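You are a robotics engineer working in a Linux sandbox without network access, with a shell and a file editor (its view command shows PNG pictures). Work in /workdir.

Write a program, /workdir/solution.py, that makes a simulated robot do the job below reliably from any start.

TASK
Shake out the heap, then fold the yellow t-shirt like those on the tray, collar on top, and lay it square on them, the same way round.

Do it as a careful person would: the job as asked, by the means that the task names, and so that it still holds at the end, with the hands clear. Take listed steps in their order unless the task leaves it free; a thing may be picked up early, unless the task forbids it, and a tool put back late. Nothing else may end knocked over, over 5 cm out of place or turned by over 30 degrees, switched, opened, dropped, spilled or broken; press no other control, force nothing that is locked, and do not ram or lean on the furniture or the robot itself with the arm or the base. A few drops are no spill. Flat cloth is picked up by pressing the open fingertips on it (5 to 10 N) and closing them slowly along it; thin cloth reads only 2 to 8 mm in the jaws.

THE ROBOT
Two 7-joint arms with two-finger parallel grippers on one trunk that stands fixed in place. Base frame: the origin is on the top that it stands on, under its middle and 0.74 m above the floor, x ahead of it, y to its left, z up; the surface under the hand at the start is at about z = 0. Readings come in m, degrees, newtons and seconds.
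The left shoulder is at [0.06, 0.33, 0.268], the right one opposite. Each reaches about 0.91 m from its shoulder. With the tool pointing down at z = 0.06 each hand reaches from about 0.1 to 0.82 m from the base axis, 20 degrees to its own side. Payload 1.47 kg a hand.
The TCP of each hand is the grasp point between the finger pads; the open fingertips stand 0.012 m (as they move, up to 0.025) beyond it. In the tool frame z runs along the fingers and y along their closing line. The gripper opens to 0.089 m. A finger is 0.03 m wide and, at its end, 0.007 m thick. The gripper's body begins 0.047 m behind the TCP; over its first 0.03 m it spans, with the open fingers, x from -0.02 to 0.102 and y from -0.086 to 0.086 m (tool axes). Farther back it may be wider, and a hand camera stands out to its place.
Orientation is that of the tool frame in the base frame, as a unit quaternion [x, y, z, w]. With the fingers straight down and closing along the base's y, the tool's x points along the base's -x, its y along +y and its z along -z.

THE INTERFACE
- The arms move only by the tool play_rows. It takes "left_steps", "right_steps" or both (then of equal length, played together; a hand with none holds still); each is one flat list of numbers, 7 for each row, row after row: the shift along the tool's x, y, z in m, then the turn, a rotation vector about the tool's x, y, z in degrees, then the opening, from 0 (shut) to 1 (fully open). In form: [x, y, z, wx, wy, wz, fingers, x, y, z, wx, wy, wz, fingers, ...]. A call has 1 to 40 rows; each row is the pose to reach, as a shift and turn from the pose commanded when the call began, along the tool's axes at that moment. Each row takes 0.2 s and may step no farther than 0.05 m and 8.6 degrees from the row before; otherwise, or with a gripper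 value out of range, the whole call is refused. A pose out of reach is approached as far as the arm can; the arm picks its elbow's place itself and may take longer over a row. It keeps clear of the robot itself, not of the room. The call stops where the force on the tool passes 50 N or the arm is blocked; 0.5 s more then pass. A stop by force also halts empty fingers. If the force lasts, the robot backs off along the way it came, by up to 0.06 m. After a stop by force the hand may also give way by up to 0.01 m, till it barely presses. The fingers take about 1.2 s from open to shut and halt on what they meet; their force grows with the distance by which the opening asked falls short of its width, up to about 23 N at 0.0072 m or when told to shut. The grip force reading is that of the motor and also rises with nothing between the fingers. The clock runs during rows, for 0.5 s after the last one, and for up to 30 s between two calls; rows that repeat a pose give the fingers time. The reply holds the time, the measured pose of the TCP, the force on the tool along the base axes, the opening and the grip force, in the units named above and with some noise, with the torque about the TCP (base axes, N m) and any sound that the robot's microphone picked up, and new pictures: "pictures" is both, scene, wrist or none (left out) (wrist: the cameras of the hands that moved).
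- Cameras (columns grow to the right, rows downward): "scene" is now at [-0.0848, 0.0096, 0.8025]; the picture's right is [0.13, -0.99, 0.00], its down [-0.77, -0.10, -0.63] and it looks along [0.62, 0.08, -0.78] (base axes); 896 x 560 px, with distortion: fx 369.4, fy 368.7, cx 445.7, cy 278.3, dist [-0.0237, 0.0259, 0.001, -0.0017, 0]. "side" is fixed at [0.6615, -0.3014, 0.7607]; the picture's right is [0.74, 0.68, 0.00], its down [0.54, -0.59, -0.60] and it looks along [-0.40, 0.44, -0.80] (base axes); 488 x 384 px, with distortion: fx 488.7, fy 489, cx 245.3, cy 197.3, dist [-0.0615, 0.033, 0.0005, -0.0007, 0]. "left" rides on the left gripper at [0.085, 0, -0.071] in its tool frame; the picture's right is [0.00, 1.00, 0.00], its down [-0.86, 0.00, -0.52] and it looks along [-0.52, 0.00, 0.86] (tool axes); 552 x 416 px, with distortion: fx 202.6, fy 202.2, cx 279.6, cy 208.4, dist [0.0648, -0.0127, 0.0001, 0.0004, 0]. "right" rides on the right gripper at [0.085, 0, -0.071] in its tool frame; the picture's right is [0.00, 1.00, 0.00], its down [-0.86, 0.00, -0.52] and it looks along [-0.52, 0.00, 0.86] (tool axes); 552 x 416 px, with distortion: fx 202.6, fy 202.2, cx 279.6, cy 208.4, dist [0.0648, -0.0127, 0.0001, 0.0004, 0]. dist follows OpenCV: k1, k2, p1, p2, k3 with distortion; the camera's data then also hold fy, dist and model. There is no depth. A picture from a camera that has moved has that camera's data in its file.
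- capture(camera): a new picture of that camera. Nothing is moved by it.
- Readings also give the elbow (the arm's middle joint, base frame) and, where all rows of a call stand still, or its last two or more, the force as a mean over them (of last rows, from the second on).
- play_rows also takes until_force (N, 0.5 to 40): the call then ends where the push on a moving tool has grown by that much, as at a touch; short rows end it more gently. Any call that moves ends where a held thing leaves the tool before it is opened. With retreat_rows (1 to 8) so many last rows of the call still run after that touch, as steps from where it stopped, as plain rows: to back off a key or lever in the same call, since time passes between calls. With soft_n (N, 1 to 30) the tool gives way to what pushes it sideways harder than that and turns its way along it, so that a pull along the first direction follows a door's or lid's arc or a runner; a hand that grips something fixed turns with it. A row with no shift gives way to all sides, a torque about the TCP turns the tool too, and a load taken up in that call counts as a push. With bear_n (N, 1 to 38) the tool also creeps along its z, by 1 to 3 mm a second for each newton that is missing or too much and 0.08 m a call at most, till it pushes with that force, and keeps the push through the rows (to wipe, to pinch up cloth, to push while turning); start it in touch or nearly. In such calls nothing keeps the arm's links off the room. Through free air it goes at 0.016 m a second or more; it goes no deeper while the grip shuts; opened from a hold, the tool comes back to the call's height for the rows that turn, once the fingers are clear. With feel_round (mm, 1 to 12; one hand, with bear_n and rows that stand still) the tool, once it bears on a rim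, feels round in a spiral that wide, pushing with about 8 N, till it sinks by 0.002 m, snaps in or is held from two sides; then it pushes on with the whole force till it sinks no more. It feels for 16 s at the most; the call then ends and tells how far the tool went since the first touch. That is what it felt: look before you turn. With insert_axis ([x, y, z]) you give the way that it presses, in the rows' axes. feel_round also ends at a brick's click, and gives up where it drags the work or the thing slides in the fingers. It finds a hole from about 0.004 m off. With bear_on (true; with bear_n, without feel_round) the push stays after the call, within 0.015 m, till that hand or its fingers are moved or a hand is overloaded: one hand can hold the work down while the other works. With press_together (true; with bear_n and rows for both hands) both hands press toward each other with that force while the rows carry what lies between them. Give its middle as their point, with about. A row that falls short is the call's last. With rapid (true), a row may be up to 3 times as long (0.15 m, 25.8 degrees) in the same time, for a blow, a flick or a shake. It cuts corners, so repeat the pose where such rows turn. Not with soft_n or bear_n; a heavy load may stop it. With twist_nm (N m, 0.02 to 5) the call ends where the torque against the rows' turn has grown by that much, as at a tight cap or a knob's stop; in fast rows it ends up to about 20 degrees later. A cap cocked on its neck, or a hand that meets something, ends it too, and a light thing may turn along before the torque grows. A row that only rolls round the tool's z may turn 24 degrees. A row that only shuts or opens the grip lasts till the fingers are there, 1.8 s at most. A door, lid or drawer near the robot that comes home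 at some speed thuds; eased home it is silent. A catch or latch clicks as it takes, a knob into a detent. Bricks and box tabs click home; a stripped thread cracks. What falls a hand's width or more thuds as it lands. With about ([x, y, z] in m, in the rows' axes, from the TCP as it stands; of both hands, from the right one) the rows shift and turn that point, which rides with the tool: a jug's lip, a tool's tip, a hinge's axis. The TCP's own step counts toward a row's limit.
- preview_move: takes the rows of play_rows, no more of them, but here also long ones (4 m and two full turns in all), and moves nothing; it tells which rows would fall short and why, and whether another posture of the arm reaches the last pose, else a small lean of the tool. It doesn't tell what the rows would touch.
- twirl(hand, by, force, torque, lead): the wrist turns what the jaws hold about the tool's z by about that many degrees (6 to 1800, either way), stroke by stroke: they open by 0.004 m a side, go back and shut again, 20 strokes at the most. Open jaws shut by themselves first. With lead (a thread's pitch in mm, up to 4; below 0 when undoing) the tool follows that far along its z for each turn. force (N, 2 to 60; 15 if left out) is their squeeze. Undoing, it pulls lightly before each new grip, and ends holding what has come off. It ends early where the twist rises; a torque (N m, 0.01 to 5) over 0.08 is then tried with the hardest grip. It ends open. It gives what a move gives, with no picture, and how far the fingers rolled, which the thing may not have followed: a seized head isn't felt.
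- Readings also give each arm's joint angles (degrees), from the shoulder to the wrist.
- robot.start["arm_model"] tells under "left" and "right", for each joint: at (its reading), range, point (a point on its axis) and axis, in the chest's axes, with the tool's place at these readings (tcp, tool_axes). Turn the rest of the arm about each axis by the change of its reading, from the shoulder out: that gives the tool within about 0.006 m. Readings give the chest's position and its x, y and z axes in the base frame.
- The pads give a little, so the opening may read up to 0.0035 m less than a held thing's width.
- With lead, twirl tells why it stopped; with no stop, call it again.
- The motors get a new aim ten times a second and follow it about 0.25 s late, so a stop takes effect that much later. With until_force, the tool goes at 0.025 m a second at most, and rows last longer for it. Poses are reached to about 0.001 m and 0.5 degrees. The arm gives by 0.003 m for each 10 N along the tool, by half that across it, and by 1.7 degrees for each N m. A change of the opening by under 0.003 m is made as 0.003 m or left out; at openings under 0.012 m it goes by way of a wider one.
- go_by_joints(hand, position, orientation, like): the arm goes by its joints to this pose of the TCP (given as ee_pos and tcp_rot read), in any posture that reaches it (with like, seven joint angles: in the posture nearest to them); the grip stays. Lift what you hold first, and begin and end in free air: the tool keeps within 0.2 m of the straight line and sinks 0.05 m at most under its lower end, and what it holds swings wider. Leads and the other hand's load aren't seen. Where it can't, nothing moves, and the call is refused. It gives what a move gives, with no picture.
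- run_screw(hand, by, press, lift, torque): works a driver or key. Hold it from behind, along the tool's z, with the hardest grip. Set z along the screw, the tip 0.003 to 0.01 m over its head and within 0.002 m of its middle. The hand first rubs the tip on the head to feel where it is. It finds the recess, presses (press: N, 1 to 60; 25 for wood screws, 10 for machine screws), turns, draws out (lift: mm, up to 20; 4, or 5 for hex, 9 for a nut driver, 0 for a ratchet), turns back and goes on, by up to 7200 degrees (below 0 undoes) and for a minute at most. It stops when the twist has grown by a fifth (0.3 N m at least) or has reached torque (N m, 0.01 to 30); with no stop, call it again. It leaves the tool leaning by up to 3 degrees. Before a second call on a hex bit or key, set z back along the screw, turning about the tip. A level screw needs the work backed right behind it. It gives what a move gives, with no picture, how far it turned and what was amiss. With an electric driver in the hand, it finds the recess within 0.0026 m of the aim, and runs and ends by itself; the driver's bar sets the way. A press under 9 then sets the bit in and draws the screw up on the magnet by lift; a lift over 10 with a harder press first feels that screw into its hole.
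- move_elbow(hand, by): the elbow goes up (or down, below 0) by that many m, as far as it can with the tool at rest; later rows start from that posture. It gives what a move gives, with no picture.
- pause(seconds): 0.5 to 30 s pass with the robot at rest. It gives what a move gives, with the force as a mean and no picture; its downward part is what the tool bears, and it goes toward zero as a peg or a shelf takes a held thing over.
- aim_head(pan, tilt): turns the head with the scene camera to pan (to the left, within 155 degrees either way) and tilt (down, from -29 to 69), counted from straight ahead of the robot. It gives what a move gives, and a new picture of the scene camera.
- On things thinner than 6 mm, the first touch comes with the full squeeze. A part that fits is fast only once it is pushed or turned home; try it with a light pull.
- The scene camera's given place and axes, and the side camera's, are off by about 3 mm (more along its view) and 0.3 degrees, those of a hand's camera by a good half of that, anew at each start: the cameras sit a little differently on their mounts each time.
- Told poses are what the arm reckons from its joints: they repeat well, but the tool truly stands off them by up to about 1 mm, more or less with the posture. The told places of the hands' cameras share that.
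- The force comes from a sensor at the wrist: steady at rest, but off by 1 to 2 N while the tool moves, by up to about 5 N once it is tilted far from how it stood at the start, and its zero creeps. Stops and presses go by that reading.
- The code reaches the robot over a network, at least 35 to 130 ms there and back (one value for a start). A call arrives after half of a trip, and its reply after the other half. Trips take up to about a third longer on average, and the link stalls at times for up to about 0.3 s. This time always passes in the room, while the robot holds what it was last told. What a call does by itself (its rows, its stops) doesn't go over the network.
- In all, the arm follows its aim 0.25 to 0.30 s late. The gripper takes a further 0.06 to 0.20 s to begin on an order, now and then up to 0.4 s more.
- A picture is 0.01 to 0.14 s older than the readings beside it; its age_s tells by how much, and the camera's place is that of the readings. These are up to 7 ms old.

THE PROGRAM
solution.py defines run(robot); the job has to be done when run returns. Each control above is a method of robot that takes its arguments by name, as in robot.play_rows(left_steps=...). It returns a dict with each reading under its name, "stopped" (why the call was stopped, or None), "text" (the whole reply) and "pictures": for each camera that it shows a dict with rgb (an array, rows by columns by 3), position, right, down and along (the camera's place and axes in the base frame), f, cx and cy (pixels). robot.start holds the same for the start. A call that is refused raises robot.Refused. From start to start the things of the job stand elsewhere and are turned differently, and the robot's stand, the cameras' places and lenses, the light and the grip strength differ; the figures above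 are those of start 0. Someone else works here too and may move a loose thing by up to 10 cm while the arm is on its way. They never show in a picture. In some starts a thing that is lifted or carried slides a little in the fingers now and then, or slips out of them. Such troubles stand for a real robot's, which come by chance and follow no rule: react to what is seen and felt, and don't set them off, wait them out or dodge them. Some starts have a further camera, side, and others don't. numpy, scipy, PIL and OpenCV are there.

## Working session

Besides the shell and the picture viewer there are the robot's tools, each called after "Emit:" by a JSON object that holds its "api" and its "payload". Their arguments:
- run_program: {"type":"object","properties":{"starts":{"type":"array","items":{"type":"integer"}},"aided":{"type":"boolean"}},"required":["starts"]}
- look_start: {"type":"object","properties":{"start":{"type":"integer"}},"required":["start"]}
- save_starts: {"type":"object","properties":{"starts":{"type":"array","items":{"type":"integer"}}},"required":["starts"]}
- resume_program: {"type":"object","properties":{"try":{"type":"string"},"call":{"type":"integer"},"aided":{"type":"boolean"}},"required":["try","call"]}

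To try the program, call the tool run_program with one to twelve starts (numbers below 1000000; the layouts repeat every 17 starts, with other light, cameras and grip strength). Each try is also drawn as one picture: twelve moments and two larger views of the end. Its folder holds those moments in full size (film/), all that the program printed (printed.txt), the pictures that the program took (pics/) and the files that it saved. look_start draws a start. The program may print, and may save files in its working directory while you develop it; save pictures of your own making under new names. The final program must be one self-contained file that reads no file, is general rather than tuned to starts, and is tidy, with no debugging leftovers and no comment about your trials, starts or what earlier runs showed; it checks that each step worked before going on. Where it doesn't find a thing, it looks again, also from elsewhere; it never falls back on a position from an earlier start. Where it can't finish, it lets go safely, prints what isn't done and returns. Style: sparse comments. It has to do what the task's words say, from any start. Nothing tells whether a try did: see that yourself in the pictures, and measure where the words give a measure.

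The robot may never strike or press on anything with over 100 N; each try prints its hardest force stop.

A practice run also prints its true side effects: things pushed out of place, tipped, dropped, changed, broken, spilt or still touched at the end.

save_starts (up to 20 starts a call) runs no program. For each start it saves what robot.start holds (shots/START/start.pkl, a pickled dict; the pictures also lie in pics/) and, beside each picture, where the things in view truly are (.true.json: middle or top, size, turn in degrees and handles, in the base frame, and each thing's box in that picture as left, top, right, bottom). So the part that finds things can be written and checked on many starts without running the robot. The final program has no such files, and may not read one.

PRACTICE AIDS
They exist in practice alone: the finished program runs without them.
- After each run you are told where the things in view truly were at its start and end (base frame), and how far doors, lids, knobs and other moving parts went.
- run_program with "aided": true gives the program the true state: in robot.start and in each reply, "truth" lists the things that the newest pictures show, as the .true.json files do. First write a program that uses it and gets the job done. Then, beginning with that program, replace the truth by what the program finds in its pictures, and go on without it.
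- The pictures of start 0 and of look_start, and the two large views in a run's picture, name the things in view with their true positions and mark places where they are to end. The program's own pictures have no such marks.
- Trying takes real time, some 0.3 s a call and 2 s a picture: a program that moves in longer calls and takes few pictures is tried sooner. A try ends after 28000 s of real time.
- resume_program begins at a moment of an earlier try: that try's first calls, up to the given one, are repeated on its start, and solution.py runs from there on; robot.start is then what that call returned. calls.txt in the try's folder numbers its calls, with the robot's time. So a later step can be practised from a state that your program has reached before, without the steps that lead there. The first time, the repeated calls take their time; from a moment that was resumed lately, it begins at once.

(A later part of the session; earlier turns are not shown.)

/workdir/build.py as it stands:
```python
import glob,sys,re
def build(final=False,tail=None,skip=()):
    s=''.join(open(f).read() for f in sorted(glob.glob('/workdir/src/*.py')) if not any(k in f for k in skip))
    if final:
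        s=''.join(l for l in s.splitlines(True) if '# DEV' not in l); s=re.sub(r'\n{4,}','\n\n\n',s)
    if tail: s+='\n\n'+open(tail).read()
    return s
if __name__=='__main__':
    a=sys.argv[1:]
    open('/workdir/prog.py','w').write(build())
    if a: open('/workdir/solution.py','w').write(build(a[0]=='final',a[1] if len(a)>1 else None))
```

```bash
cd /workdir && cat src/i_job.py
```

```text
# ---------------------------------------------------------------- the job

ATTEMPTS, ROUNDS = 5, 14
PATIENCE, SHAKING_TIME = 1400, 400  # s
PATIENCE, QUICK = 450, True  # DEV
PILE_TOP = 0.049
WORK_SPOT = np.array([0.35, 0.0])
HALVING = [(-0.144, 0.28), (-0.144, 0.237), (-0.084, 0.208), (0.006, 0.13), (0.076, 0.052), (0.105, 0.016)]
TUCKING = np.array([(-0.055, 0.39), (-0.06, 0.33), (-0.135, 0.262), (-0.215, 0.197), (-0.15, 0.165), (-0.08, 0.075),
                    (-0.03, 0.032), (0, 0.015)])
SQUARE, ASKEW = (0,), (0, 25, -25)  # turns of the fingers' closing line; turned ones tend to rumple the fold
TOLERATED = 1.25
HALVED_HALF, PACKET_HALF = np.array([0.125, 0.2]), np.array([0.122, 0.108])


def trailing(length, top):
    return [(-length, top), (-0.7 * length, 0.72 * min(top, 1.05 * length)), (0, 0.014)]


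def outline(half, place):
    return placed(patch(-half[0], *half), place)


def table_view(picture):
    return View(picture, (0.35, -0.15), 0.65, 0.004, 0.0025)


class Tuck(Carry):
    """Lifts the halved shirt along one side fold and lays it down there and back, so that both sides end underneath."""

    def __init__(self, points, centre, wide=False, start=0.0, onto=0.0, turns=SQUARE):
        side = np.sign(local(points[0], centre)[1])
        outward = bearing(points[0] - points[1]) + 90 * side
        super().__init__(points, [outward + np.array(turns)] * 2, outward, TUCKING + [0, onto],
                         patch(-0.215, 0.02, 0.13), height=start + 0.01, gap=norm(points[0] - points[1]) + 0.005,
                         rise=0.2, straight_up=True, pace=0.035, leeway=MODEST, on_tray=onto > 0,
                         opening=0.65 if wide else PINCH_OPENING, reluctance=60, thinnest=0.0038)
        self.centre, self.side = local(centre, self.start) + [0.01, 0], side

    def landing(self, places):
        """Where the shirt comes to lie if the hands let go at these places."""
        return at(placed([self.centre], places)[..., 0, :], places[..., 2] - 90 * self.side)

    def release(self, landing):
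        ahead = landing[2] + 90 * self.side
        return np.r_[landing[:2] - turned(self.centre, ahead), ahead]


class Job:
    def __init__(self, robot):
        self.robot = robot
        chest = np.array(robot.start["chest position"], float)
        shoulders = {hand: chest + [0.06, SIDE[hand] * 0.33, 0] for hand in HANDS}
        self.room = Room(shoulders, *self.find_back_wall())
        self.arms = Arms(robot, self.room)
        self.places = self.expected = self.watched = self.top = self.overlaid = None
        self.misses = 0
        self.stands, self.rim_offsets = [], collections.deque([0, 0.0035, -0.0035])

    def recover(self, trouble):
        print("Trying again:", trouble)
        log("setback", str(trouble))  # DEV
        self.arms.withdraw()

    # Looking

    def find_back_wall(self):
        for pan in (None, 0, 35, -35):
            reply = self.robot.start if pan is None else self.robot.aim_head(pan=pan, tilt=55)
            clarity, facing, depth = find_table_edge(reply["pictures"]["scene"], np.arange(-21, 68, 1.5), (0.25, 1.1))
            log("wall", float(clarity), float(facing), float(depth))  # DEV
            if clarity > 0.1:
                return facing, depth
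        raise Hopeless("the table's back edge was not found")

    def picture(self, camera):
        reply = self.robot.capture(camera=camera)
        log("  picture", camera, [(t["name"][:6], t.get("own_corners"), t.get("neck"), t.get("lies_open"), t.get("top_z"), t["centre"], t.get("yaw")) for t in reply.get("truth") or [] if "towel" not in t["name"]])  # DEV
        return reply["pictures"][camera]

    def look_around(self, pan):
        return self.robot.aim_head(pan=pan, tilt=60)["pictures"]["scene"]

    def close_look(self, points):
        hand, pose = viewing_pose(self.room, self.arms.rest, points)
        self.arms.make_way([hand])
        self.arms.travel({hand: pose}, opening=1.0)
        return self.picture(hand)

    def look_at_tray(self, guess, height=PILE_TOP - 0.004):
        """Finds the tray and the pile on it; tells whether they are there."""
        for attempt in range(3):
            corners = placed(TRAY_CORNERS * (1 + 0.2 * attempt), np.r_[guess, self.room.facing][:3])
            picture = self.close_look(at(corners, 0.02))
            view = View(picture, guess, 0.3, height)
            for mask in view.blobs(least=0.015):
                bunting, flags = find_bunting(view, mask)
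                if flags.mean() < 0.8 or norm(bunting[:2] - guess[:2]) > 0.1:
                    continue
                tray, sides = max((find_tray(picture, bunting + [0, 0, turn]) for turn in (0, 12, -12)),
                                  key=lambda found: found[1].sum())
                log("tray", tray, sides, "bunting", bunting, flags)  # DEV
                if well_seen(sides):
                    top = Folded(Region(mask, view.origin, view.cell), bunting).place
                    self.room.tray, self.top = tray, 0.6 * wrap(carried(top, tray, np.zeros(3)))
                    log("pile", self.top)  # DEV
                    return True
            if not view.blobs():
                return False
            guess = min((view.points[mask].mean(0) for mask in view.blobs()), key=lambda p: norm(p - guess[:2]))
        return False

    def pile(self):
        return carried(self.top, np.zeros(3), self.room.tray)

    def find_tray_again(self):
        if not self.look_at_tray(self.room.tray):
            raise Hopeless("the tray is no longer seen")

    def survey(self):
        room = self.room
        self.arms.draw_in()
        pictures = [self.look_around(pan) for pan in (-100, -55, 0)]
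        right, front = (max(find_table_edge(picture, [room.facing - turn], depths) for picture in pictures)
                        for turn, depths in ((90, (0.6, 1.3)), (180, (0.55 - room.depth, 1.0 - room.depth))))
        log("edges", np.array(right), np.array(front))  # DEV
        room.right_end = right[2] if right[0] > 0.05 else room.right_end
        room.front = -front[2] if front[0] > 0.05 else room.front
        room.note_blind_spots(np.array(pictures[-1]["position"]), self.arms.rest)
        self.places = places_on_table(room)
        views = [View(picture, (0.3, -0.25), 0.7, 0.04, 0.004) for picture in pictures]
        spots = [view.points[mask].mean(0) for view in views for mask in view.blobs(self.off_table(view), 0.002)]
        log("spots", np.array(spots))  # DEV
        around = [room.shoulders["right"][:2] + 0.28 * heading(azimuth) for azimuth in (-70, -120, -20)]
        rightmost = sorted(spots, key=lambda spot: spot[1])
        if not any(self.look_at_tray(spot) for spot in rightmost[:1] + around + rightmost[1:]):
            raise Hopeless("the tray with the folded shirts was not found")

    def off_table(self, view):
        return view.points @ self.room.normal > self.room.depth + 0.1

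    def tray_cover(self, view):
        return view.covered(np.vstack([at(placed(TRAY_CORNERS, self.room.tray), 0),
                                       at(placed(TRAY_CORNERS * [0.9, 1], self.room.tray), PILE_TOP + 0.004)]))

    def cloth_in(self, view):
        """The shirt's silhouette, the place of its print and how well each flag of that is seen."""
        masks = view.blobs(self.off_table(view) | self.tray_cover(view))
        if self.expected is None:
            masks = sorted(masks, key=lambda mask: norm(view.points[mask].mean(0) - self.room.tray[:2]) < 0.2)
        else:
            masks = sorted(masks, key=lambda mask: norm(view.points[mask] - self.expected).min() > 0.1)
        if not masks:
            return None
        region = Region(masks[0], view.origin, view.cell)
        bunting, flags = find_bunting(view, masks[0])
        log("cloth", region.centre, "area", region.area / SHIRT_AREA, "bunting", bunting, flags)  # DEV
        self.expected, self.watched = region.centre, view
        return region, bunting, flags

    def look(self):
        """The shirt's silhouette from the head and its print, as far as they show."""
        self.arms.park()
        if self.arms.reading["t"] > PATIENCE:
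            raise Hopeless("the shirt is still not folded after a long time")
        for pan in (None, -40, 35, 0):
            view = table_view(self.picture("scene") if pan is None else self.look_around(pan))
            found = self.cloth_in(view)
            if found:
                region, bunting, flags = self.look_behind_arms(view, found[0]) or found
                return region, bunting if flags.mean() > 0.55 else None
        return None, None

    def look_behind_arms(self, view, region):
        """Completes the head's view by a hand's where the shirt runs into a blind spot."""
        cut_off = region.outline[self.room.hidden(region.outline) > 0.5]
        log("  hidden", len(cut_off) * view.cell)  # DEV
        if len(cut_off) * view.cell < 0.08:
            return None
        spot = cut_off.mean(0) + 0.07 * unit(cut_off.mean(0) - region.centre)
        try:
            close = table_view(self.close_look(at(outline(np.array([0.14, 0.14]), np.r_[spot, 0]), 0)))
        except Setback as trouble:
            self.recover(trouble)
            return None
        unseen = (self.room.hidden(view.points) > 0) & (norm(view.points - spot) < 0.25)
        view.yellow |= close.yellow & ~self.tray_cover(close) & unseen
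        return self.cloth_in(view)

    def look_at_folded(self, place, half, height):
        for margin in (0.02, 0.08):
            view = View(self.close_look(at(outline(half + margin, place), height)), place, 0.4, height)
            found = self.cloth_in(view)
            if found is None:
                break
            region, bunting, flags = found
            if norm(region.centre - place[:2]) < 0.04 or margin > 0.02:
                if np.sort(flags)[1] < 0.6:
                    break
                shirt = Folded(region, bunting)  # DEV
                log("oblong", shirt.place, "size", shirt.length, shirt.width, "bulge", 0, "off", shirt.off_centre, "skew", shirt.skew)  # DEV
                return Folded(region, bunting)
            place = np.r_[region.centre, place[2]]
        raise Setback("the folded shirt does not show its print")

    def has_moved(self, region):
        """Whether cloth now shows where there was bare wood beside the shirt."""
        view = View(self.picture("scene"), region.centre, 0.42, 0.012, 0.004)
        was_bare = self.watched.values(ndimage.binary_erosion(self.watched.wood, iterations=3), view.points) > 0.5
        beside = np.abs(region.distance(view.points) - 0.08) < 0.055
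        new = view.yellow & was_bare & beside & ~self.tray_cover(view) & ~self.off_table(view)
        log("  new cloth", new.sum() * view.cell ** 2 * 1e4)  # DEV
        return new.sum() * view.cell ** 2 > 0.0012

    # Choosing a hold

    def choose(self, options, tries=24):
        """The best of these carries, each given with a penalty, extra costs of places and a follow-up cost."""
        best = None
        for penalty, carry, extra, follow_up in sorted(options, key=lambda option: option[0]):
            if best is None or penalty + 1 < best.cost:
                choice = carry.choose(self.room, self.arms.rest, self.places, extra, follow_up, tries)
                best = cheapest([best, choice and choice._replace(cost=choice.cost + penalty)])
        return best

    def pair_effort(self, points):
        return pair_effort(self.room, placed(points, self.places))

    def pinch_cost(self, points, closing):
        """The cost of pinching these two points of what is laid down, as a function of its place."""
        def cost(place):
            return min(Plan(self.room, {hand: pinching_way(point, 0.008, place[2] + closing + 90)
                                        for hand, point in zip(hands, placed(points, place))},
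                            {hand: [0, 180] for hand in HANDS}).cost for hands in (HANDS, HANDS[::-1]))
        return cost

    def hang_by_middle(self, region, height):
        point = region.points[region.distance(region.points[::20]).argmin() * 20]
        point = point - 0.4 * height * unit(point - HEAD_POST[1, :2])
        carry = Carry(point, [[0, 45, 90, 135]], 0, trailing(0.5, 0.5), patch(-0.5, 0, 0.09), height=height,
                      opening=1.0 if height > 0.05 else WIDE_PINCH)
        return self.choose([(0, carry, self.pair_effort([[-0.46, 0], [-0.02, 0]]), None)])

    def tip_grip(self, region, tip):
        """Where and along which lines to pinch a tip; deeper after a miss, or if its height makes it seem longer."""
        outward = region.tip_bearing(tip)
        depth = 0.016 + 0.01 * (self.misses > 0) + 0.0175 * max((tip - HEAD_POST[1, :2]) @ heading(outward), 0)
        return tip - depth * heading(outward), [outward, outward + 90, self.room.facing + 90]

    def hang_by_tip(self, region, tip):
        """One hand lets the shirt hang and lays it out long, its lowest tip trailing."""
        point, closings = self.tip_grip(region, tip)
        return self.choose(
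            (8 * (0.6 - length),
             Carry(point, [closings], 0, trailing(length, 0.56), patch(-length, 0, 0.09),
                   opening=WIDE_PINCH if self.misses else PINCH_OPENING),
             self.pair_effort([[0.04 - length, 0], [-0.02, 0]]), None)
            for length in (0.6, 0.54))

    def hang_by_ends(self, region, ends, bearings_tried):
        """Both hands take two far tips; the shirt falls open along the line between them."""
        points, closings = zip(*(self.tip_grip(region, end) for end in ends))
        footprint = patch(-0.33, 0.01, 0.27)
        footprint[:, 1] *= 1 + 1.1 * footprint[:, 0]
        next_hold = sum(self.pair_effort([[-0.29, 0], [-0.02, end]]) for end in (0.25, -0.25)) / 2
        next_hold += sum(0.7 * (np.abs(wrap(self.places[:, 2] - tried)) < 40) for tried in bearings_tried)
        return self.choose(
            (15 * (0.36 - length),
             Carry(points, closings, bearing(points[0] - points[1]) + side, [(-length, 0.4)] + trailing(length, 0.31),
                   footprint, gap=0.54, opening=WIDE_PINCH if self.misses else PINCH_OPENING),
             next_hold, self.pinch_cost([[0.025, 0.26], [0.025, -0.26]], 90))
            for side, length in itertools.product((90, -90), (0.36, 0.3, 0.24)))

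    def hang_by_side(self, fit, previous, sure_of_face):
        """Both hands take a shoulder and the hem corner below it, to lay the shirt flat, turned over or not."""
        options = []
        held, overlaid = fit.last_held(previous)
        for side, over in itertools.product((1, -1), (False, True)):
            found = fit.side_grips(side)
            if found is None or (side == overlaid and not over):
                continue
            points, error = found
            outward = bearing(points[0] - points[1]) + 90 * side
            wrong_face = (over == (fit.bunting is not None)) * (6 if sure_of_face else 1.5)
< truncated lines 287-383 >
...room, rest, room.tray, stop, keep_clear, tightest)
                if haul:
                    return haul
        return None

    def slide_tray(self, goal, keep_clear=None, tolerance=0.015):
        """Slides the tray by its rim till it stands at the goal."""
        self.stands.append(self.room.tray)
        for _ in range(12):
            arrived = is_near(self.room.tray, goal, tolerance, 330 * tolerance)
            haul = None if arrived else self.find_haul(goal, keep_clear)
            if haul is None:
                break
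            log("haul", haul.hand, haul.end, self.room.tray, goal, haul.cost, float(prying(haul.path, haul.end)))  # DEV
            try:
                self.arms.approach({haul.hand: haul.plan.pose(haul.hand, 0)}, RIM_OPENING)
                self.check_rim(haul.hand, haul.end)
                if is_near(self.room.tray, haul.path[0], 0.02, 6):
                    self.drag(haul)
                    self.check_rim(haul.hand, haul.end)
            except Setback as trouble:
                self.recover(trouble)
        if not is_near(self.room.tray, goal, 0.04, 20):
            raise Setback("the tray could not be slid to its place")

    def drag(self, haul):
        arms, room, hand, plan = self.arms, self.room, haul.hand, haul.plan
        seen, planned = rim_way(np.array([room.tray, haul.path[0]]), haul.end)
        shift = np.r_[(seen - planned)[:3] + at(self.rim_offsets[0] * unit(seen[4:6]), 0), 0, 0, 0]
        arms.play({hand: plan.leg(0, 1, [hand])[hand] + shift}, step=0.03)
        arms.play({hand: plan.pose(hand, 2) + shift}, until_force=6)
        if arms.pose(hand)[2] < RIM_HEIGHT + 0.003:
            arms.set_opening([hand], 0.0)
        if 0.002 < arms.reading[hand + "_gripper_width"] < 0.012:
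            with contextlib.suppress(Setback):
                arms.play(plan.leg(2, len(haul.path) + 1, [hand]), step=0.025)
            room.tray = haul.path[norm(rim_way(haul.path, haul.end)[:, :3] - arms.pose(hand)[:3]).argmin()]
        else:
            self.rim_offsets.rotate(-1)
        arms.set_opening([hand], RIM_OPENING)
        ways = [rim_approach(arms.pose(hand), slant)[::-1] for slant in (1, 0.5, 0)]
        way_out = min(ways, key=lambda way: max(room.arm_strain(hand, room.posture(hand, way)).max(), 1))
        arms.play({hand: way_out}, step=0.03)

    def check_rim(self, hand, end):
        """Corrects the tray's place by the camera of the hand that hovers over one of its ends."""
        seen, sides = find_tray(self.picture(hand), self.room.tray)
        log("rim", seen, local(seen, self.room.tray), sides)  # DEV
        if sides[int(end < 0)] > 0.35:
            self.room.tray = seen
        else:
            self.find_tray_again()

    # The steps

    def slide_tray_aside(self, region):
        """Slides the tray away if it stands where the shirt is to be spread; tells whether that place is free."""
        room = self.room
        if box_distance(WORK_SPOT, room.tray, TRAY_HALF) > 0.33:
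            return True
        turns = np.abs(wrap(self.places[:, 2] - (self.stands + [room.tray])[0][2]))
        places = self.places[(turns < 70) & (norm(self.places[:, :2] - WORK_SPOT) > 0.5) & (self.places[:, 1] < 0)]
        costs = (price(room.crowding(placed(TRAY_EDGE, places), tray=False).max(-1))
                 + (wrap(places[:, 2] - room.tray[2]) / 60) ** 2
                 + 12 * short_of(norm(placed(TRAY_EDGE, places) - WORK_SPOT).min(-1), 0.48)
                 + norm(places[:, :2] - room.tray[:2]))
        known = [stand for stand in self.stands if box_distance(WORK_SPOT, stand, TRAY_HALF) > 0.33]
        for place in known + list(places[np.argsort(costs)[:30:2]]):
            if plan_haul(room, self.arms.rest, room.tray, place, region.outline[::8]):
                self.slide_tray(place, region.outline[::8], 0.035)
                return True
        return False

    def put_shirt_aside(self, region):
        """Lifts the shirt from wherever it is, even from the pile, and sets it down away from the tray."""
        tray = self.room.tray
        gaps = box_distance(region.outline, tray, TRAY_HALF) if region else np.zeros(1)
        if gaps.max() > 0.1:
            tip = region.outline[gaps.argmax()]
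            point, height = tip - 0.025 * heading(region.tip_bearing(tip)), 0.008
        else:
            point, height = tray[:2] + (0.05 * unit(region.centre - tray[:2]) if region else 0), PILE_TOP + 0.01
        carry = Carry(point, [[0, 45, 90, 135]], 0, [(0, 0.52), (0, 0.08)], patch(-0.12, 0.12, 0.12), height=height,
                      rise=0.3, opening=WIDE_PINCH)
        nearness = 10 * short_of(box_distance(self.places, tray, TRAY_HALF), 0.25)
        nearness += 5 * short_of(self.places[:, 1], 0.1)
        self.perform(self.choose([(0, carry, nearness, None)]), None)

    def make_room(self, handled):
        """Sees to it that the shirt lies on the table, with room around it to be spread."""
        for _ in range(3):
            region = self.look()[0]
            if region is None and not handled:
                raise Hopeless("the shirt is nowhere to be seen")
            view = self.watched
            on_tray = region is None or region.distance(view.points[self.tray_cover(view)]).min() < 0.008
            if not (on_tray and handled) and self.slide_tray_aside(region):
                return
            try:
                self.put_shirt_aside(region)
            except Setback as trouble:
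                self.recover(trouble)

    def shake_out_and_halve(self):
        """Works on the shirt till it lies flat and face up, then folds it in half."""
        history, self.misses = [], 0
        for _ in range(ROUNDS):
            region, bunting = self.look()
            if region is None:
                break
            steps = (step for step in self.next_hold(region, bunting, history) if step[1])
            kind, choice = [(None, None), *itertools.islice(steps, self.misses // 2 + 1)][-1]
            log("step", kind)  # DEV
            try:
                if kind == "waist":
                    self.perform(choice, region, choice.carry.span + 0.03)
                    return choice.place + [0, 0, 180]
                self.perform(choice, region, {"ends": 0.59, "side": 0.48}.get(kind), shake=True)
                history, self.misses = history + [(kind, choice)], 0
            except Setback as trouble:
                self.recover(trouble)
                self.misses += 1
                if not isinstance(trouble, Missed):
                    history, self.misses, self.expected = history + [("middle", choice)], 0, None
        raise Setback("the shirt could not be shaken out flat")

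    def plan_stacking(self, tuck, shirt):
        """Where the tray has to stand for this carry to lay the shirt from its place on the pile."""
        room, trays = self.room, tuck.landing(self.places)
        turns = np.abs(wrap(trays[:, 2] - room.tray[2]))
        kept = (turns < 150) & (np.abs(wrap(trays[:, 2] - shirt[2])) < 110)
        kept &= box_distance(trays, shirt, PACKET_HALF) > 0.13
        edges = placed(TRAY_EDGE, trays[kept])
        extra = (price(strain(box_distance(edges, shirt, PACKET_HALF).min(-1), 0.05, 0.02)) + (turns[kept] / 120) ** 2
                 + price(room.crowding(edges, tray=False).max(-1)) + norm(trays[kept, :2] - room.tray[:2]))

        def hauling(place):
            haul = plan_haul(room, self.arms.rest, room.tray, tuck.landing(place), outline(PACKET_HALF, shirt))
            return 20 * haul.cost if haul else INFEASIBLE

        return tuck.choose(room, self.arms.rest, self.places[kept], extra, hauling, tries=70)

    def choose_tuck(self, shirt, turns):
        """The side to hold and the place to fold at, such that the shirt can be laid on the pile from there."""
        options = []
        for side in (1, -1):
            tuck = Tuck(shirt.grips(side), shirt.middle, wide=True, turns=turns)
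            sleeve_hidden = (side * shirt.sides).max() < 0.18
            hold = np.array([[0.005, -0.088 * side], [0.005, 0.088 * side]])

            def stacking(place, tuck=tuck, hold=hold):
                packet = tuck.landing(place)
                choice = self.plan_stacking(Tuck(placed(hold, place), packet, onto=PILE_TOP, turns=turns), packet)
                return min(20 * choice.cost, INFEASIBLE - 1) if choice else INFEASIBLE

            leaves_room = -2 * np.clip(norm(tuck.landing(self.places)[:, :2] - self.room.tray[:2]), 0, 0.75)
            penalty = 1.5 * sleeve_hidden + 4 * (side == self.overlaid) - 2
            options.append((penalty, tuck, self.pair_effort(hold) + leaves_room, stacking))
        return self.choose(options, tries=60)

    def fold_sides(self, place):
        """Folds both sides of the halved shirt under; tells where it then lies, and by which side it was held."""
        shirt = self.look_at_folded(place, HALVED_HALF, 0.01)
        if not (0.222 < shirt.length < 0.262 and abs(shirt.skew) < 8 and np.abs(shirt.sides[1:4]).min() > 0.13):
            raise Setback("the shirt is not folded in half neatly")
        choice = self.choose_tuck(shirt, SQUARE) or self.choose_tuck(shirt, ASKEW)
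        self.perform(choice, shirt.region)
        return choice.carry.landing(choice.place), choice.carry.side

    def onto_pile(self, tuck, aim):
        return tuck.choose(self.room, self.arms.rest, tuck.release(aim)[None])

    def stack(self, place, side):
        """Slides the tray to where both hands reach it and lays the folded shirt on the pile, held by the same side."""
        for turns in (SQUARE, SQUARE, ASKEW, ASKEW):
            packet = self.look_at_folded(place, PACKET_HALF, 0.018)
            edge, place = packet.edge(side), packet.place
            if not (0.222 < packet.length < 0.264 and 0.16 < packet.width < 0.28
                    and 0.091 < edge.mean() < 0.16 and np.ptp(edge) < 0.03):
                raise Setback("the shirt is not folded to the size of the others")
            tuck = Tuck(packet.grips(side), packet.middle, wide=edge.max() > 0.13, onto=PILE_TOP, turns=turns)
            if self.onto_pile(tuck, self.room.tray):
                self.find_tray_again()
                choice = self.onto_pile(tuck, self.pile())
                if choice:
                    self.perform(choice, packet.region)
                    return packet, tuck
            choice = self.plan_stacking(tuck, place)
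            if choice:
                self.slide_tray(tuck.landing(choice.place), outline(PACKET_HALF, place))
        raise Setback("there is no room for the tray beside the folded shirt")

    def inspect(self, packet):
        """Where the print of the shirt on the pile is, and the strains of its lying askew and of its being rumpled."""
        picture = self.close_look(at(outline(PACKET_HALF + 0.025, self.pile()), 0.06))
        tray, sides = find_tray(picture, self.room.tray, 0.015)
        self.room.tray = tray if well_seen(sides) else self.room.tray
        pile = self.pile()
        view, above = (View(picture, pile, 0.3, PILE_TOP + height) for height in (0.015, 0.03))
        if not (view.blobs() and above.blobs()):
            raise Setback("the shirt is not seen on the pile")
        bunting, flags = find_bunting(above, above.blobs()[0])
        if flags.min() < 0.6:
            raise Setback("the shirt on the pile does not show its print")
        region = Region(view.blobs()[0], view.origin, view.cell)
        overhang = (np.abs(np.percentile(local(region.points, pile), [0.3, 99.7], axis=0)) - PACKET_HALF).max()
        along, across = local(carried(packet.place, packet.bunting, bunting), pile)[0], local(bunting, pile)[1]
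        turn = wrap(bunting[2] - pile[2])
        askew = max(overhang / 0.016, (abs(along) + abs(packet.length / 2 - PACKET_HALF[0])) / 0.02,
                    abs(across) / 0.018, abs(turn) / 7)
        rumpled = max(sticking_out(region, pile + [0, 0, turn / 2]) / 0.015, creasing(above, bunting))
        log("stacked", np.array([overhang / 0.016, along / 0.02, across / 0.018, turn / 7, sticking_out(region, pile + [0, 0, turn / 2]) / 0.015, creasing(above, bunting)]))  # DEV
        return bunting, askew, rumpled

    def square_up(self, packet, tuck):
        """Lays the shirt on the pile anew, shaking out any crease, till it is square on it."""
        for retries in (2, 1, 0):
            bunting, askew, rumpled = self.inspect(packet)
            flaw = max(askew, rumpled)
            again = Tuck(placed(local(tuck.points, packet.bunting), bunting),
                         carried(packet.middle, packet.bunting, bunting), start=PILE_TOP, onto=PILE_TOP,
                         turns=ASKEW if flaw > TOLERATED else SQUARE)
            choice = self.onto_pile(again, self.pile()) if retries and flaw > 1 else None
            if choice is None:
                break
            with contextlib.suppress(Missed):
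                self.perform(choice, None, shake=rumpled > 1)
        if flaw > TOLERATED:
            raise Setback("the shirt does not lie smooth and square on the pile")

    def patiently(self, step, *arguments):
        """Repeats a step in which the shirt was not taken up."""
        for _ in range(3):
            try:
                return step(*arguments)
            except Missed as trouble:
                self.recover(trouble)
        raise Setback("the folded shirt could not be taken up")

    def work(self):
        self.survey()
        for attempt in range(ATTEMPTS):
            try:
                self.make_room(handled=attempt > 0)
                place, side = self.patiently(self.fold_sides, self.shake_out_and_halve())
                packet, tuck = self.patiently(self.stack, place, side)
                self.square_up(packet, tuck)
                if QUICK: return  # DEV
                self.put_tray_back()
                if max(self.inspect(packet)[1:]) < TOLERATED + 0.15:
                    return
            except Setback as trouble:
                self.recover(trouble)
            self.expected = None
            if self.arms.reading["t"] > PATIENCE - SHAKING_TIME:
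                break
        raise Hopeless("the shirt is not folded neatly on the pile")

    def put_tray_back(self):
        try:
            if self.stands and not is_near(self.room.tray, self.stands[0], 0.025, 12):
                self.slide_tray(self.stands[0])
        except Setback:
            raise Hopeless("the tray is not back in its place")


def run(robot):
    try:
        job = Job(robot)
    except Hopeless as reason:
        print("Not done:", reason)
        return
    for step in (job.work, job.put_tray_back, job.arms.park):
        if QUICK and step == job.put_tray_back: continue  # DEV
        try:
            step()
        except (Hopeless, Setback) as reason:
            print("Not done:", reason)
            log("NOT DONE", str(reason))  # DEV
            job.arms.withdraw()
    job.picture("scene")  # DEV
```

```bash
cd /workdir && cat t_mock.py | head -70; python3 build.py; cp -r src src_038; diff -r src_037 src | head -150
```

```text
import sys,pickle,json,time,glob,numpy as np,cv2
import prog
from prog import *
prog.QUICK=False; prog.PATIENCE=1400; prog.ROUNDS=12; prog.ATTEMPTS=1
H=[]
VERB=len(sys.argv)>2
def lg(*a):
    if VERB and a[0]!='   ' and a[0]!='  travel': print(*[np.round(x,3).tolist() if isinstance(x,(np.ndarray,float)) else x for x in a])
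    if a[0]=='  travel' and a[1]>=100: print('   BAD TRAVEL',a[1])
    if a[0] in('setback','NOT DONE'): print('   ',*a)
    if a[0]=='haul': H.append('%s%+d:%.2f'%(a[1][0],a[2],a[-1]))
prog.log=lg
import re
TR={int(f.split('start')[1].split('/')[0])%17:np.array(eval(re.search(r'^tray (\[.*?\])',open(f).read(),re.M).group(1))) for f in glob.glob('runs/021*/log.txt')}
class Mock:
    class Refused(Exception): pass
    def __init__(s,n):
        s.start=pickle.load(open(f'shots/{n}/start.pkl','rb')); s.r=dict(s.start); s.r['stopped']=None; s.r['text']=''; s.room=None
    def sync(s,h):
        s.r[h+'_joint angles']=s.job.room.posture(h,s.job.arms.__class__.pose(type('A',(),{'frame':lambda self,h:(np.array(s.r[h+'_ee_pos']),Rotation.from_quat(s.r[h+'_tcp_rot']))})(),h)).joints.tolist()
    def play_rows(s,**k):
        s.r=dict(s.r)
        for h in HANDS:
            if h+'_steps' in k:
                rows=np.reshape(k[h+'_steps'],(-1,7)); assert len(rows)<=40
                f=3 if k.get('rapid') else 1
                d=np.diff(np.vstack([np.zeros(7),rows]),axis=0)
                R=Rotation.from_rotvec(np.vstack([[0,0,0],rows[:,3:6]]),degrees=True)
                ang=np.degrees((R[:-1].inv()*R[1:]).magnitude())
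                if norm(d[:,:3]).max()>0.05*f or ang.max()>8.6*f: print('   REFUSE',norm(d[:,:3]).max(),ang.max())
                r=Rotation.from_quat(s.r[h+'_tcp_rot'])
                s.r[h+'_ee_pos']=np.array(s.r[h+'_ee_pos'])+r.apply(rows[-1,:3]); s.r[h+'_tcp_rot']=(r*R[-1]).as_quat()
                s.r[h+'_gripper_width']=max(rows[-1,6]*0.089,float(os.environ.get("W",0.006))); s.sync(h); n=len(rows)
        s.r['t']+=0.2*n+0.6
        return s.r
    def go_by_joints(s,hand,position,orientation,like):
        s.r=dict(s.r); s.r[hand+'_ee_pos']=position; s.r[hand+'_tcp_rot']=orientation; s.sync(hand); s.r['t']+=3; return s.r
    def aim_head(s,**k): return s.start
def region(polys):
    m=np.zeros((700,700),np.uint8); o=np.array([-0.4,-0.9]); c=0.0025
    for p in polys: cv2.fillPoly(m,[((p-o)/c).round().astype(np.int32)],1)
    return Region(m>0,o,c)
def rect(a,b,w): return np.array([[a,-w],[b,-w],[b,w],[a,w]])
class MJob(Job):
    def __init__(s,robot,n):
        Job.__init__(s,robot); robot.job=s; s.rng=np.random.default_rng(n)
        T=[t for f in glob.glob(f'shots/*/pics/*.true.json') if int(f.split('/')[1])%17==n%17 for t in json.load(open(f))['things']]
        h=[t for t in T if t['name'].startswith('yellow')][0]; p=[t for t in T if t['name'].startswith('folded')]
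        p=p or [{'centre':[0.0,-0.6] if n%17 in (1,4,5,8,16) else [0.42,-0.48],'yaw':-90 if n%17 in (1,4,5,8,16) else -40}]
        s.tr=np.r_[np.mean([t['centre'][:2] for t in p],0),wrap(np.mean([t['yaw'] for t in p])+90)]
        if n%17 not in(1,4,5,8,16) and not 0<s.tr[2]<90: s.tr[2]=wrap(s.tr[2]+180)
        s.seen=(region([placed(rect(-0.07,0.07,0.09),np.r_[h['centre'][:2],s.room.facing])]),None); s.room.tray=s.tr; s.room.tray=TR.get(n%17,s.tr); s.room.front=s.room.depth-0.78; s.room.right_end=0.94 if s.room.facing>20 else 0.87; s.stage=[]
    def look_at_tray(s,guess,height=0):
        s.close_look(at(placed(TRAY_CORNERS,s.room.tray),0.02)); s.top=np.zeros(3); return True
    def draw(s,ch,reg):
        im=np.full((330,420,3),255,np.uint8); px=lambda p:np.round(np.c_[(0.55-np.atleast_2d(p)[:,1])/0.0035,(0.85-np.atleast_2d(p)[:,0])/0.0035]).astype(np.int32)
        r=s.room; cv2.polylines(im,[px(r.depth*r.normal+np.outer([-2,2],r.rightward))],0,(0,0,0),2)
        for c in r.shoulders.values(): cv2.circle(im,px(c[:2])[0],17,(150,150,150),-1)
        cv2.circle(im,px(np.array([0.,0]))[0],14,(50,50,50),-1)
        cv2.fillPoly(im,[px(placed(rect(-.15,.15,.1225),r.tray))],(200,200,200)); cv2.fillPoly(im,[px(reg.outline)],(0,200,240))
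        if ch:
            for h,p in zip(ch.hands,ch.carry.points):
                col=(255,0,0) if h=='left' else (0,0,255); cv2.circle(im,px(p)[0],4,col,-1); cv2.polylines(im,[px(ch.plan.poses[h][:,:2])],0,col,1)
            cv2.putText(im,f'{ch.cost:.1f}',(5,20),0,0.6,(0,0,0),1)
        s.ims=getattr(s,'ims',[])+[im]
    def check_rim(s,h,e): pass
    def make_room(s,handled): s.slide_tray_aside(s.look()[0])
    def inspect(s,*a,**k): s.close_look(at(outline(PACKET_HALF+0.025,s.pile()),0.06)); return np.zeros(3),0,0
    def picture(s,c): return None
    def has_moved(s,r): return False
diff -r src_037/g_carry.py src/g_carry.py
42c42
<                  thinnest=EMPTY_JAWS):
---
>                  thinnest=EMPTY_JAWS, straight_up=False):
46a47
>         self.straight_up = straight_up
72c73,75
<         turns = wrap(place[2] - self.ahead) * np.clip((share - self.rise / 2) / (1 - self.rise / 2), 0, 1)
---
>         starts = (self.rise, self.rise) if self.straight_up else (0, self.rise / 2)
>         moved, swung = (np.interp(share, [start, 1], [0, 1]) for start in starts)
>         turns = wrap(place[2] - self.ahead) * swung
74c77
<         middles = at(self.start[:2] + share[:, None] * (hang - self.start[:2]), self.ahead + turns)
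---
>         middles = at(self.start[:2] + moved[:, None] * (hang - self.start[:2]), self.ahead + turns)
diff -r src_037/i_job.py src/i_job.py
5,6c5,7
< ATTEMPTS, ROUNDS, PATIENCE = 5, 14, 2400
< PATIENCE = 800  # DEV
---
> ATTEMPTS, ROUNDS = 5, 14
> PATIENCE, SHAKING_TIME = 1400, 400  # s
> PATIENCE, QUICK = 450, True  # DEV
11a13,14
> SQUARE, ASKEW = (0,), (0, 25, -25)  # turns of the fingers' closing line; turned ones tend to rumple the fold
> TOLERATED = 1.25
30c33
<     def __init__(self, points, centre, wide=False, start=0.0, onto=0.0):
---
>     def __init__(self, points, centre, wide=False, start=0.0, onto=0.0, turns=SQUARE):
33c36
<         super().__init__(points, [outward + np.array([0, 25, -25])] * 2, outward, TUCKING + [0, onto],
---
>         super().__init__(points, [outward + np.array(turns)] * 2, outward, TUCKING + [0, onto],
35,36c38,39
<                          rise=0.3, leeway=MODEST, on_tray=onto > 0, opening=0.65 if wide else PINCH_OPENING,
<                          reluctance=60, thinnest=0.0038)
---
>                          rise=0.2, straight_up=True, pace=0.035, leeway=MODEST, on_tray=onto > 0,
>                          opening=0.65 if wide else PINCH_OPENING, reluctance=60, thinnest=0.0038)
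99c102,103
<                 tray, sides = find_tray(picture, bunting)
---
>                 tray, sides = max((find_tray(picture, bunting + [0, 0, turn]) for turn in (0, 12, -12)),
>                                   key=lambda found: found[1].sum())
358c362
<         arms.play(plan.leg(PINCH, HANG, hands), step=carry.pace)
---
>         arms.play(plan.leg(PINCH, HANG, hands), step=carry.pace, linger=0 if shake else 5)
365d368
<         self.picture("scene")  # DEV
506c509
<     def plan_stacking(self, tuck, shirt, tries=24):
---
>     def plan_stacking(self, tuck, shirt):
520c523
<         return tuck.choose(room, self.arms.rest, self.places[kept], extra, hauling, tries)
---
>         return tuck.choose(room, self.arms.rest, self.places[kept], extra, hauling, tries=70)
522,526c525,526
<     def fold_sides(self, place):
<         """Folds both sides of the halved shirt under; tells where it then lies, and by which side it was held."""
<         shirt = self.look_at_folded(place, HALVED_HALF, 0.01)
<         if not (0.222 < shirt.length < 0.262 and abs(shirt.skew) < 8 and np.abs(shirt.sides[1:4]).min() > 0.13):
<             raise Setback("the shirt is not folded in half neatly")
---
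>     def choose_tuck(self, shirt, turns):
>         """The side to hold and the place to fold at, such that the shirt can be laid on the pile from there."""
529c529
<             tuck = Tuck(shirt.grips(side), shirt.middle, wide=True)
---
>             tuck = Tuck(shirt.grips(side), shirt.middle, wide=True, turns=turns)
535c535
<                 choice = self.plan_stacking(Tuck(placed(hold, place), packet, onto=PILE_TOP), packet, 12)
---
>                 choice = self.plan_stacking(Tuck(placed(hold, place), packet, onto=PILE_TOP, turns=turns), packet)
541c541,548
<         choice = self.choose(options) or self.choose(options, tries=80)
---
>         return self.choose(options, tries=60)
> 
>     def fold_sides(self, place):
>         """Folds both sides of the halved shirt under; tells where it then lies, and by which side it was held."""
>         shirt = self.look_at_folded(place, HALVED_HALF, 0.01)
>         if not (0.222 < shirt.length < 0.262 and abs(shirt.skew) < 8 and np.abs(shirt.sides[1:4]).min() > 0.13):
>             raise Setback("the shirt is not folded in half neatly")
>         choice = self.choose_tuck(shirt, SQUARE) or self.choose_tuck(shirt, ASKEW)
550c557
<         for _ in range(3):
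---
>         for turns in (SQUARE, SQUARE, ASKEW, ASKEW):
556c563
<             tuck = Tuck(packet.grips(side), packet.middle, wide=edge.max() > 0.13, onto=PILE_TOP)
---
>             tuck = Tuck(packet.grips(side), packet.middle, wide=edge.max() > 0.13, onto=PILE_TOP, turns=turns)
563,566c570,572
<             choice = self.plan_stacking(tuck, place) or self.plan_stacking(tuck, place, tries=80)
<             if choice is None:
<                 break
<             self.slide_tray(tuck.landing(choice.place), outline(PACKET_HALF, place))
---
>             choice = self.plan_stacking(tuck, place)
>             if choice:
>                 self.slide_tray(tuck.landing(choice.place), outline(PACKET_HALF, place))
569,570c575,576
<     def inspect(self, packet, slack=0.0):
<         """Where the print of the shirt on the pile is, and whether the shirt lies smooth and square there."""
---
>     def inspect(self, packet):
>         """Where the print of the shirt on the pile is, and the strains of its lying askew and of its being rumpled."""
585,589c591,595
<         flaws = [overhang / 0.016, (abs(along) + abs(packet.length / 2 - PACKET_HALF[0])) / 0.02, abs(across) / 0.018,
<                  abs(turn) / 7, sticking_out(region, pile + [0, 0, turn / 2]) / 0.015, creasing(above, bunting)]
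<         log("stacked", np.array(flaws))  # DEV
<         # Late in the job, folding it anew would risk more than it could gain.
<         return bunting, max(flaws) < 1 + slack + 0.5 * (self.arms.reading["t"] / PATIENCE) ** 2
---
>         askew = max(overhang / 0.016, (abs(along) + abs(packet.length / 2 - PACKET_HALF[0])) / 0.02,
>                     abs(across) / 0.018, abs(turn) / 7)
>         rumpled = max(sticking_out(region, pile + [0, 0, turn / 2]) / 0.015, creasing(above, bunting))
>         log("stacked", np.array([overhang / 0.016, along / 0.02, across / 0.018, turn / 7, sticking_out(region, pile + [0, 0, turn / 2]) / 0.015, creasing(above, bunting)]))  # DEV
>         return bunting, askew, rumpled
592c598
<         """Lays the shirt on the pile anew till it is square on it."""
---
>         """Lays the shirt on the pile anew, shaking out any crease, till it is square on it."""
594,602c600,611
<             bunting, square = self.inspect(packet)
<             if square:
<                 return
<             if retries:
<                 grips = placed(local(tuck.points, packet.bunting), bunting)
<                 again = Tuck(grips, carried(packet.middle, packet.bunting, bunting), start=PILE_TOP, onto=PILE_TOP)
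<                 with contextlib.suppress(Missed):
<                     self.perform(self.onto_pile(again, self.pile()), None)
<         raise Setback("the shirt does not lie square on the pile")
---
>             bunting, askew, rumpled = self.inspect(packet)
>             flaw = max(askew, rumpled)
>             again = Tuck(placed(local(tuck.points, packet.bunting), bunting),
>                          carried(packet.middle, packet.bunting, bunting), start=PILE_TOP, onto=PILE_TOP,
>                          turns=ASKEW if flaw > TOLERATED else SQUARE)
>             choice = self.onto_pile(again, self.pile()) if retries and flaw > 1 else None
>             if choice is None:
>                 break
>             with contextlib.suppress(Missed):
>                 self.perform(choice, None, shake=rumpled > 1)
>         if flaw > TOLERATED:
```

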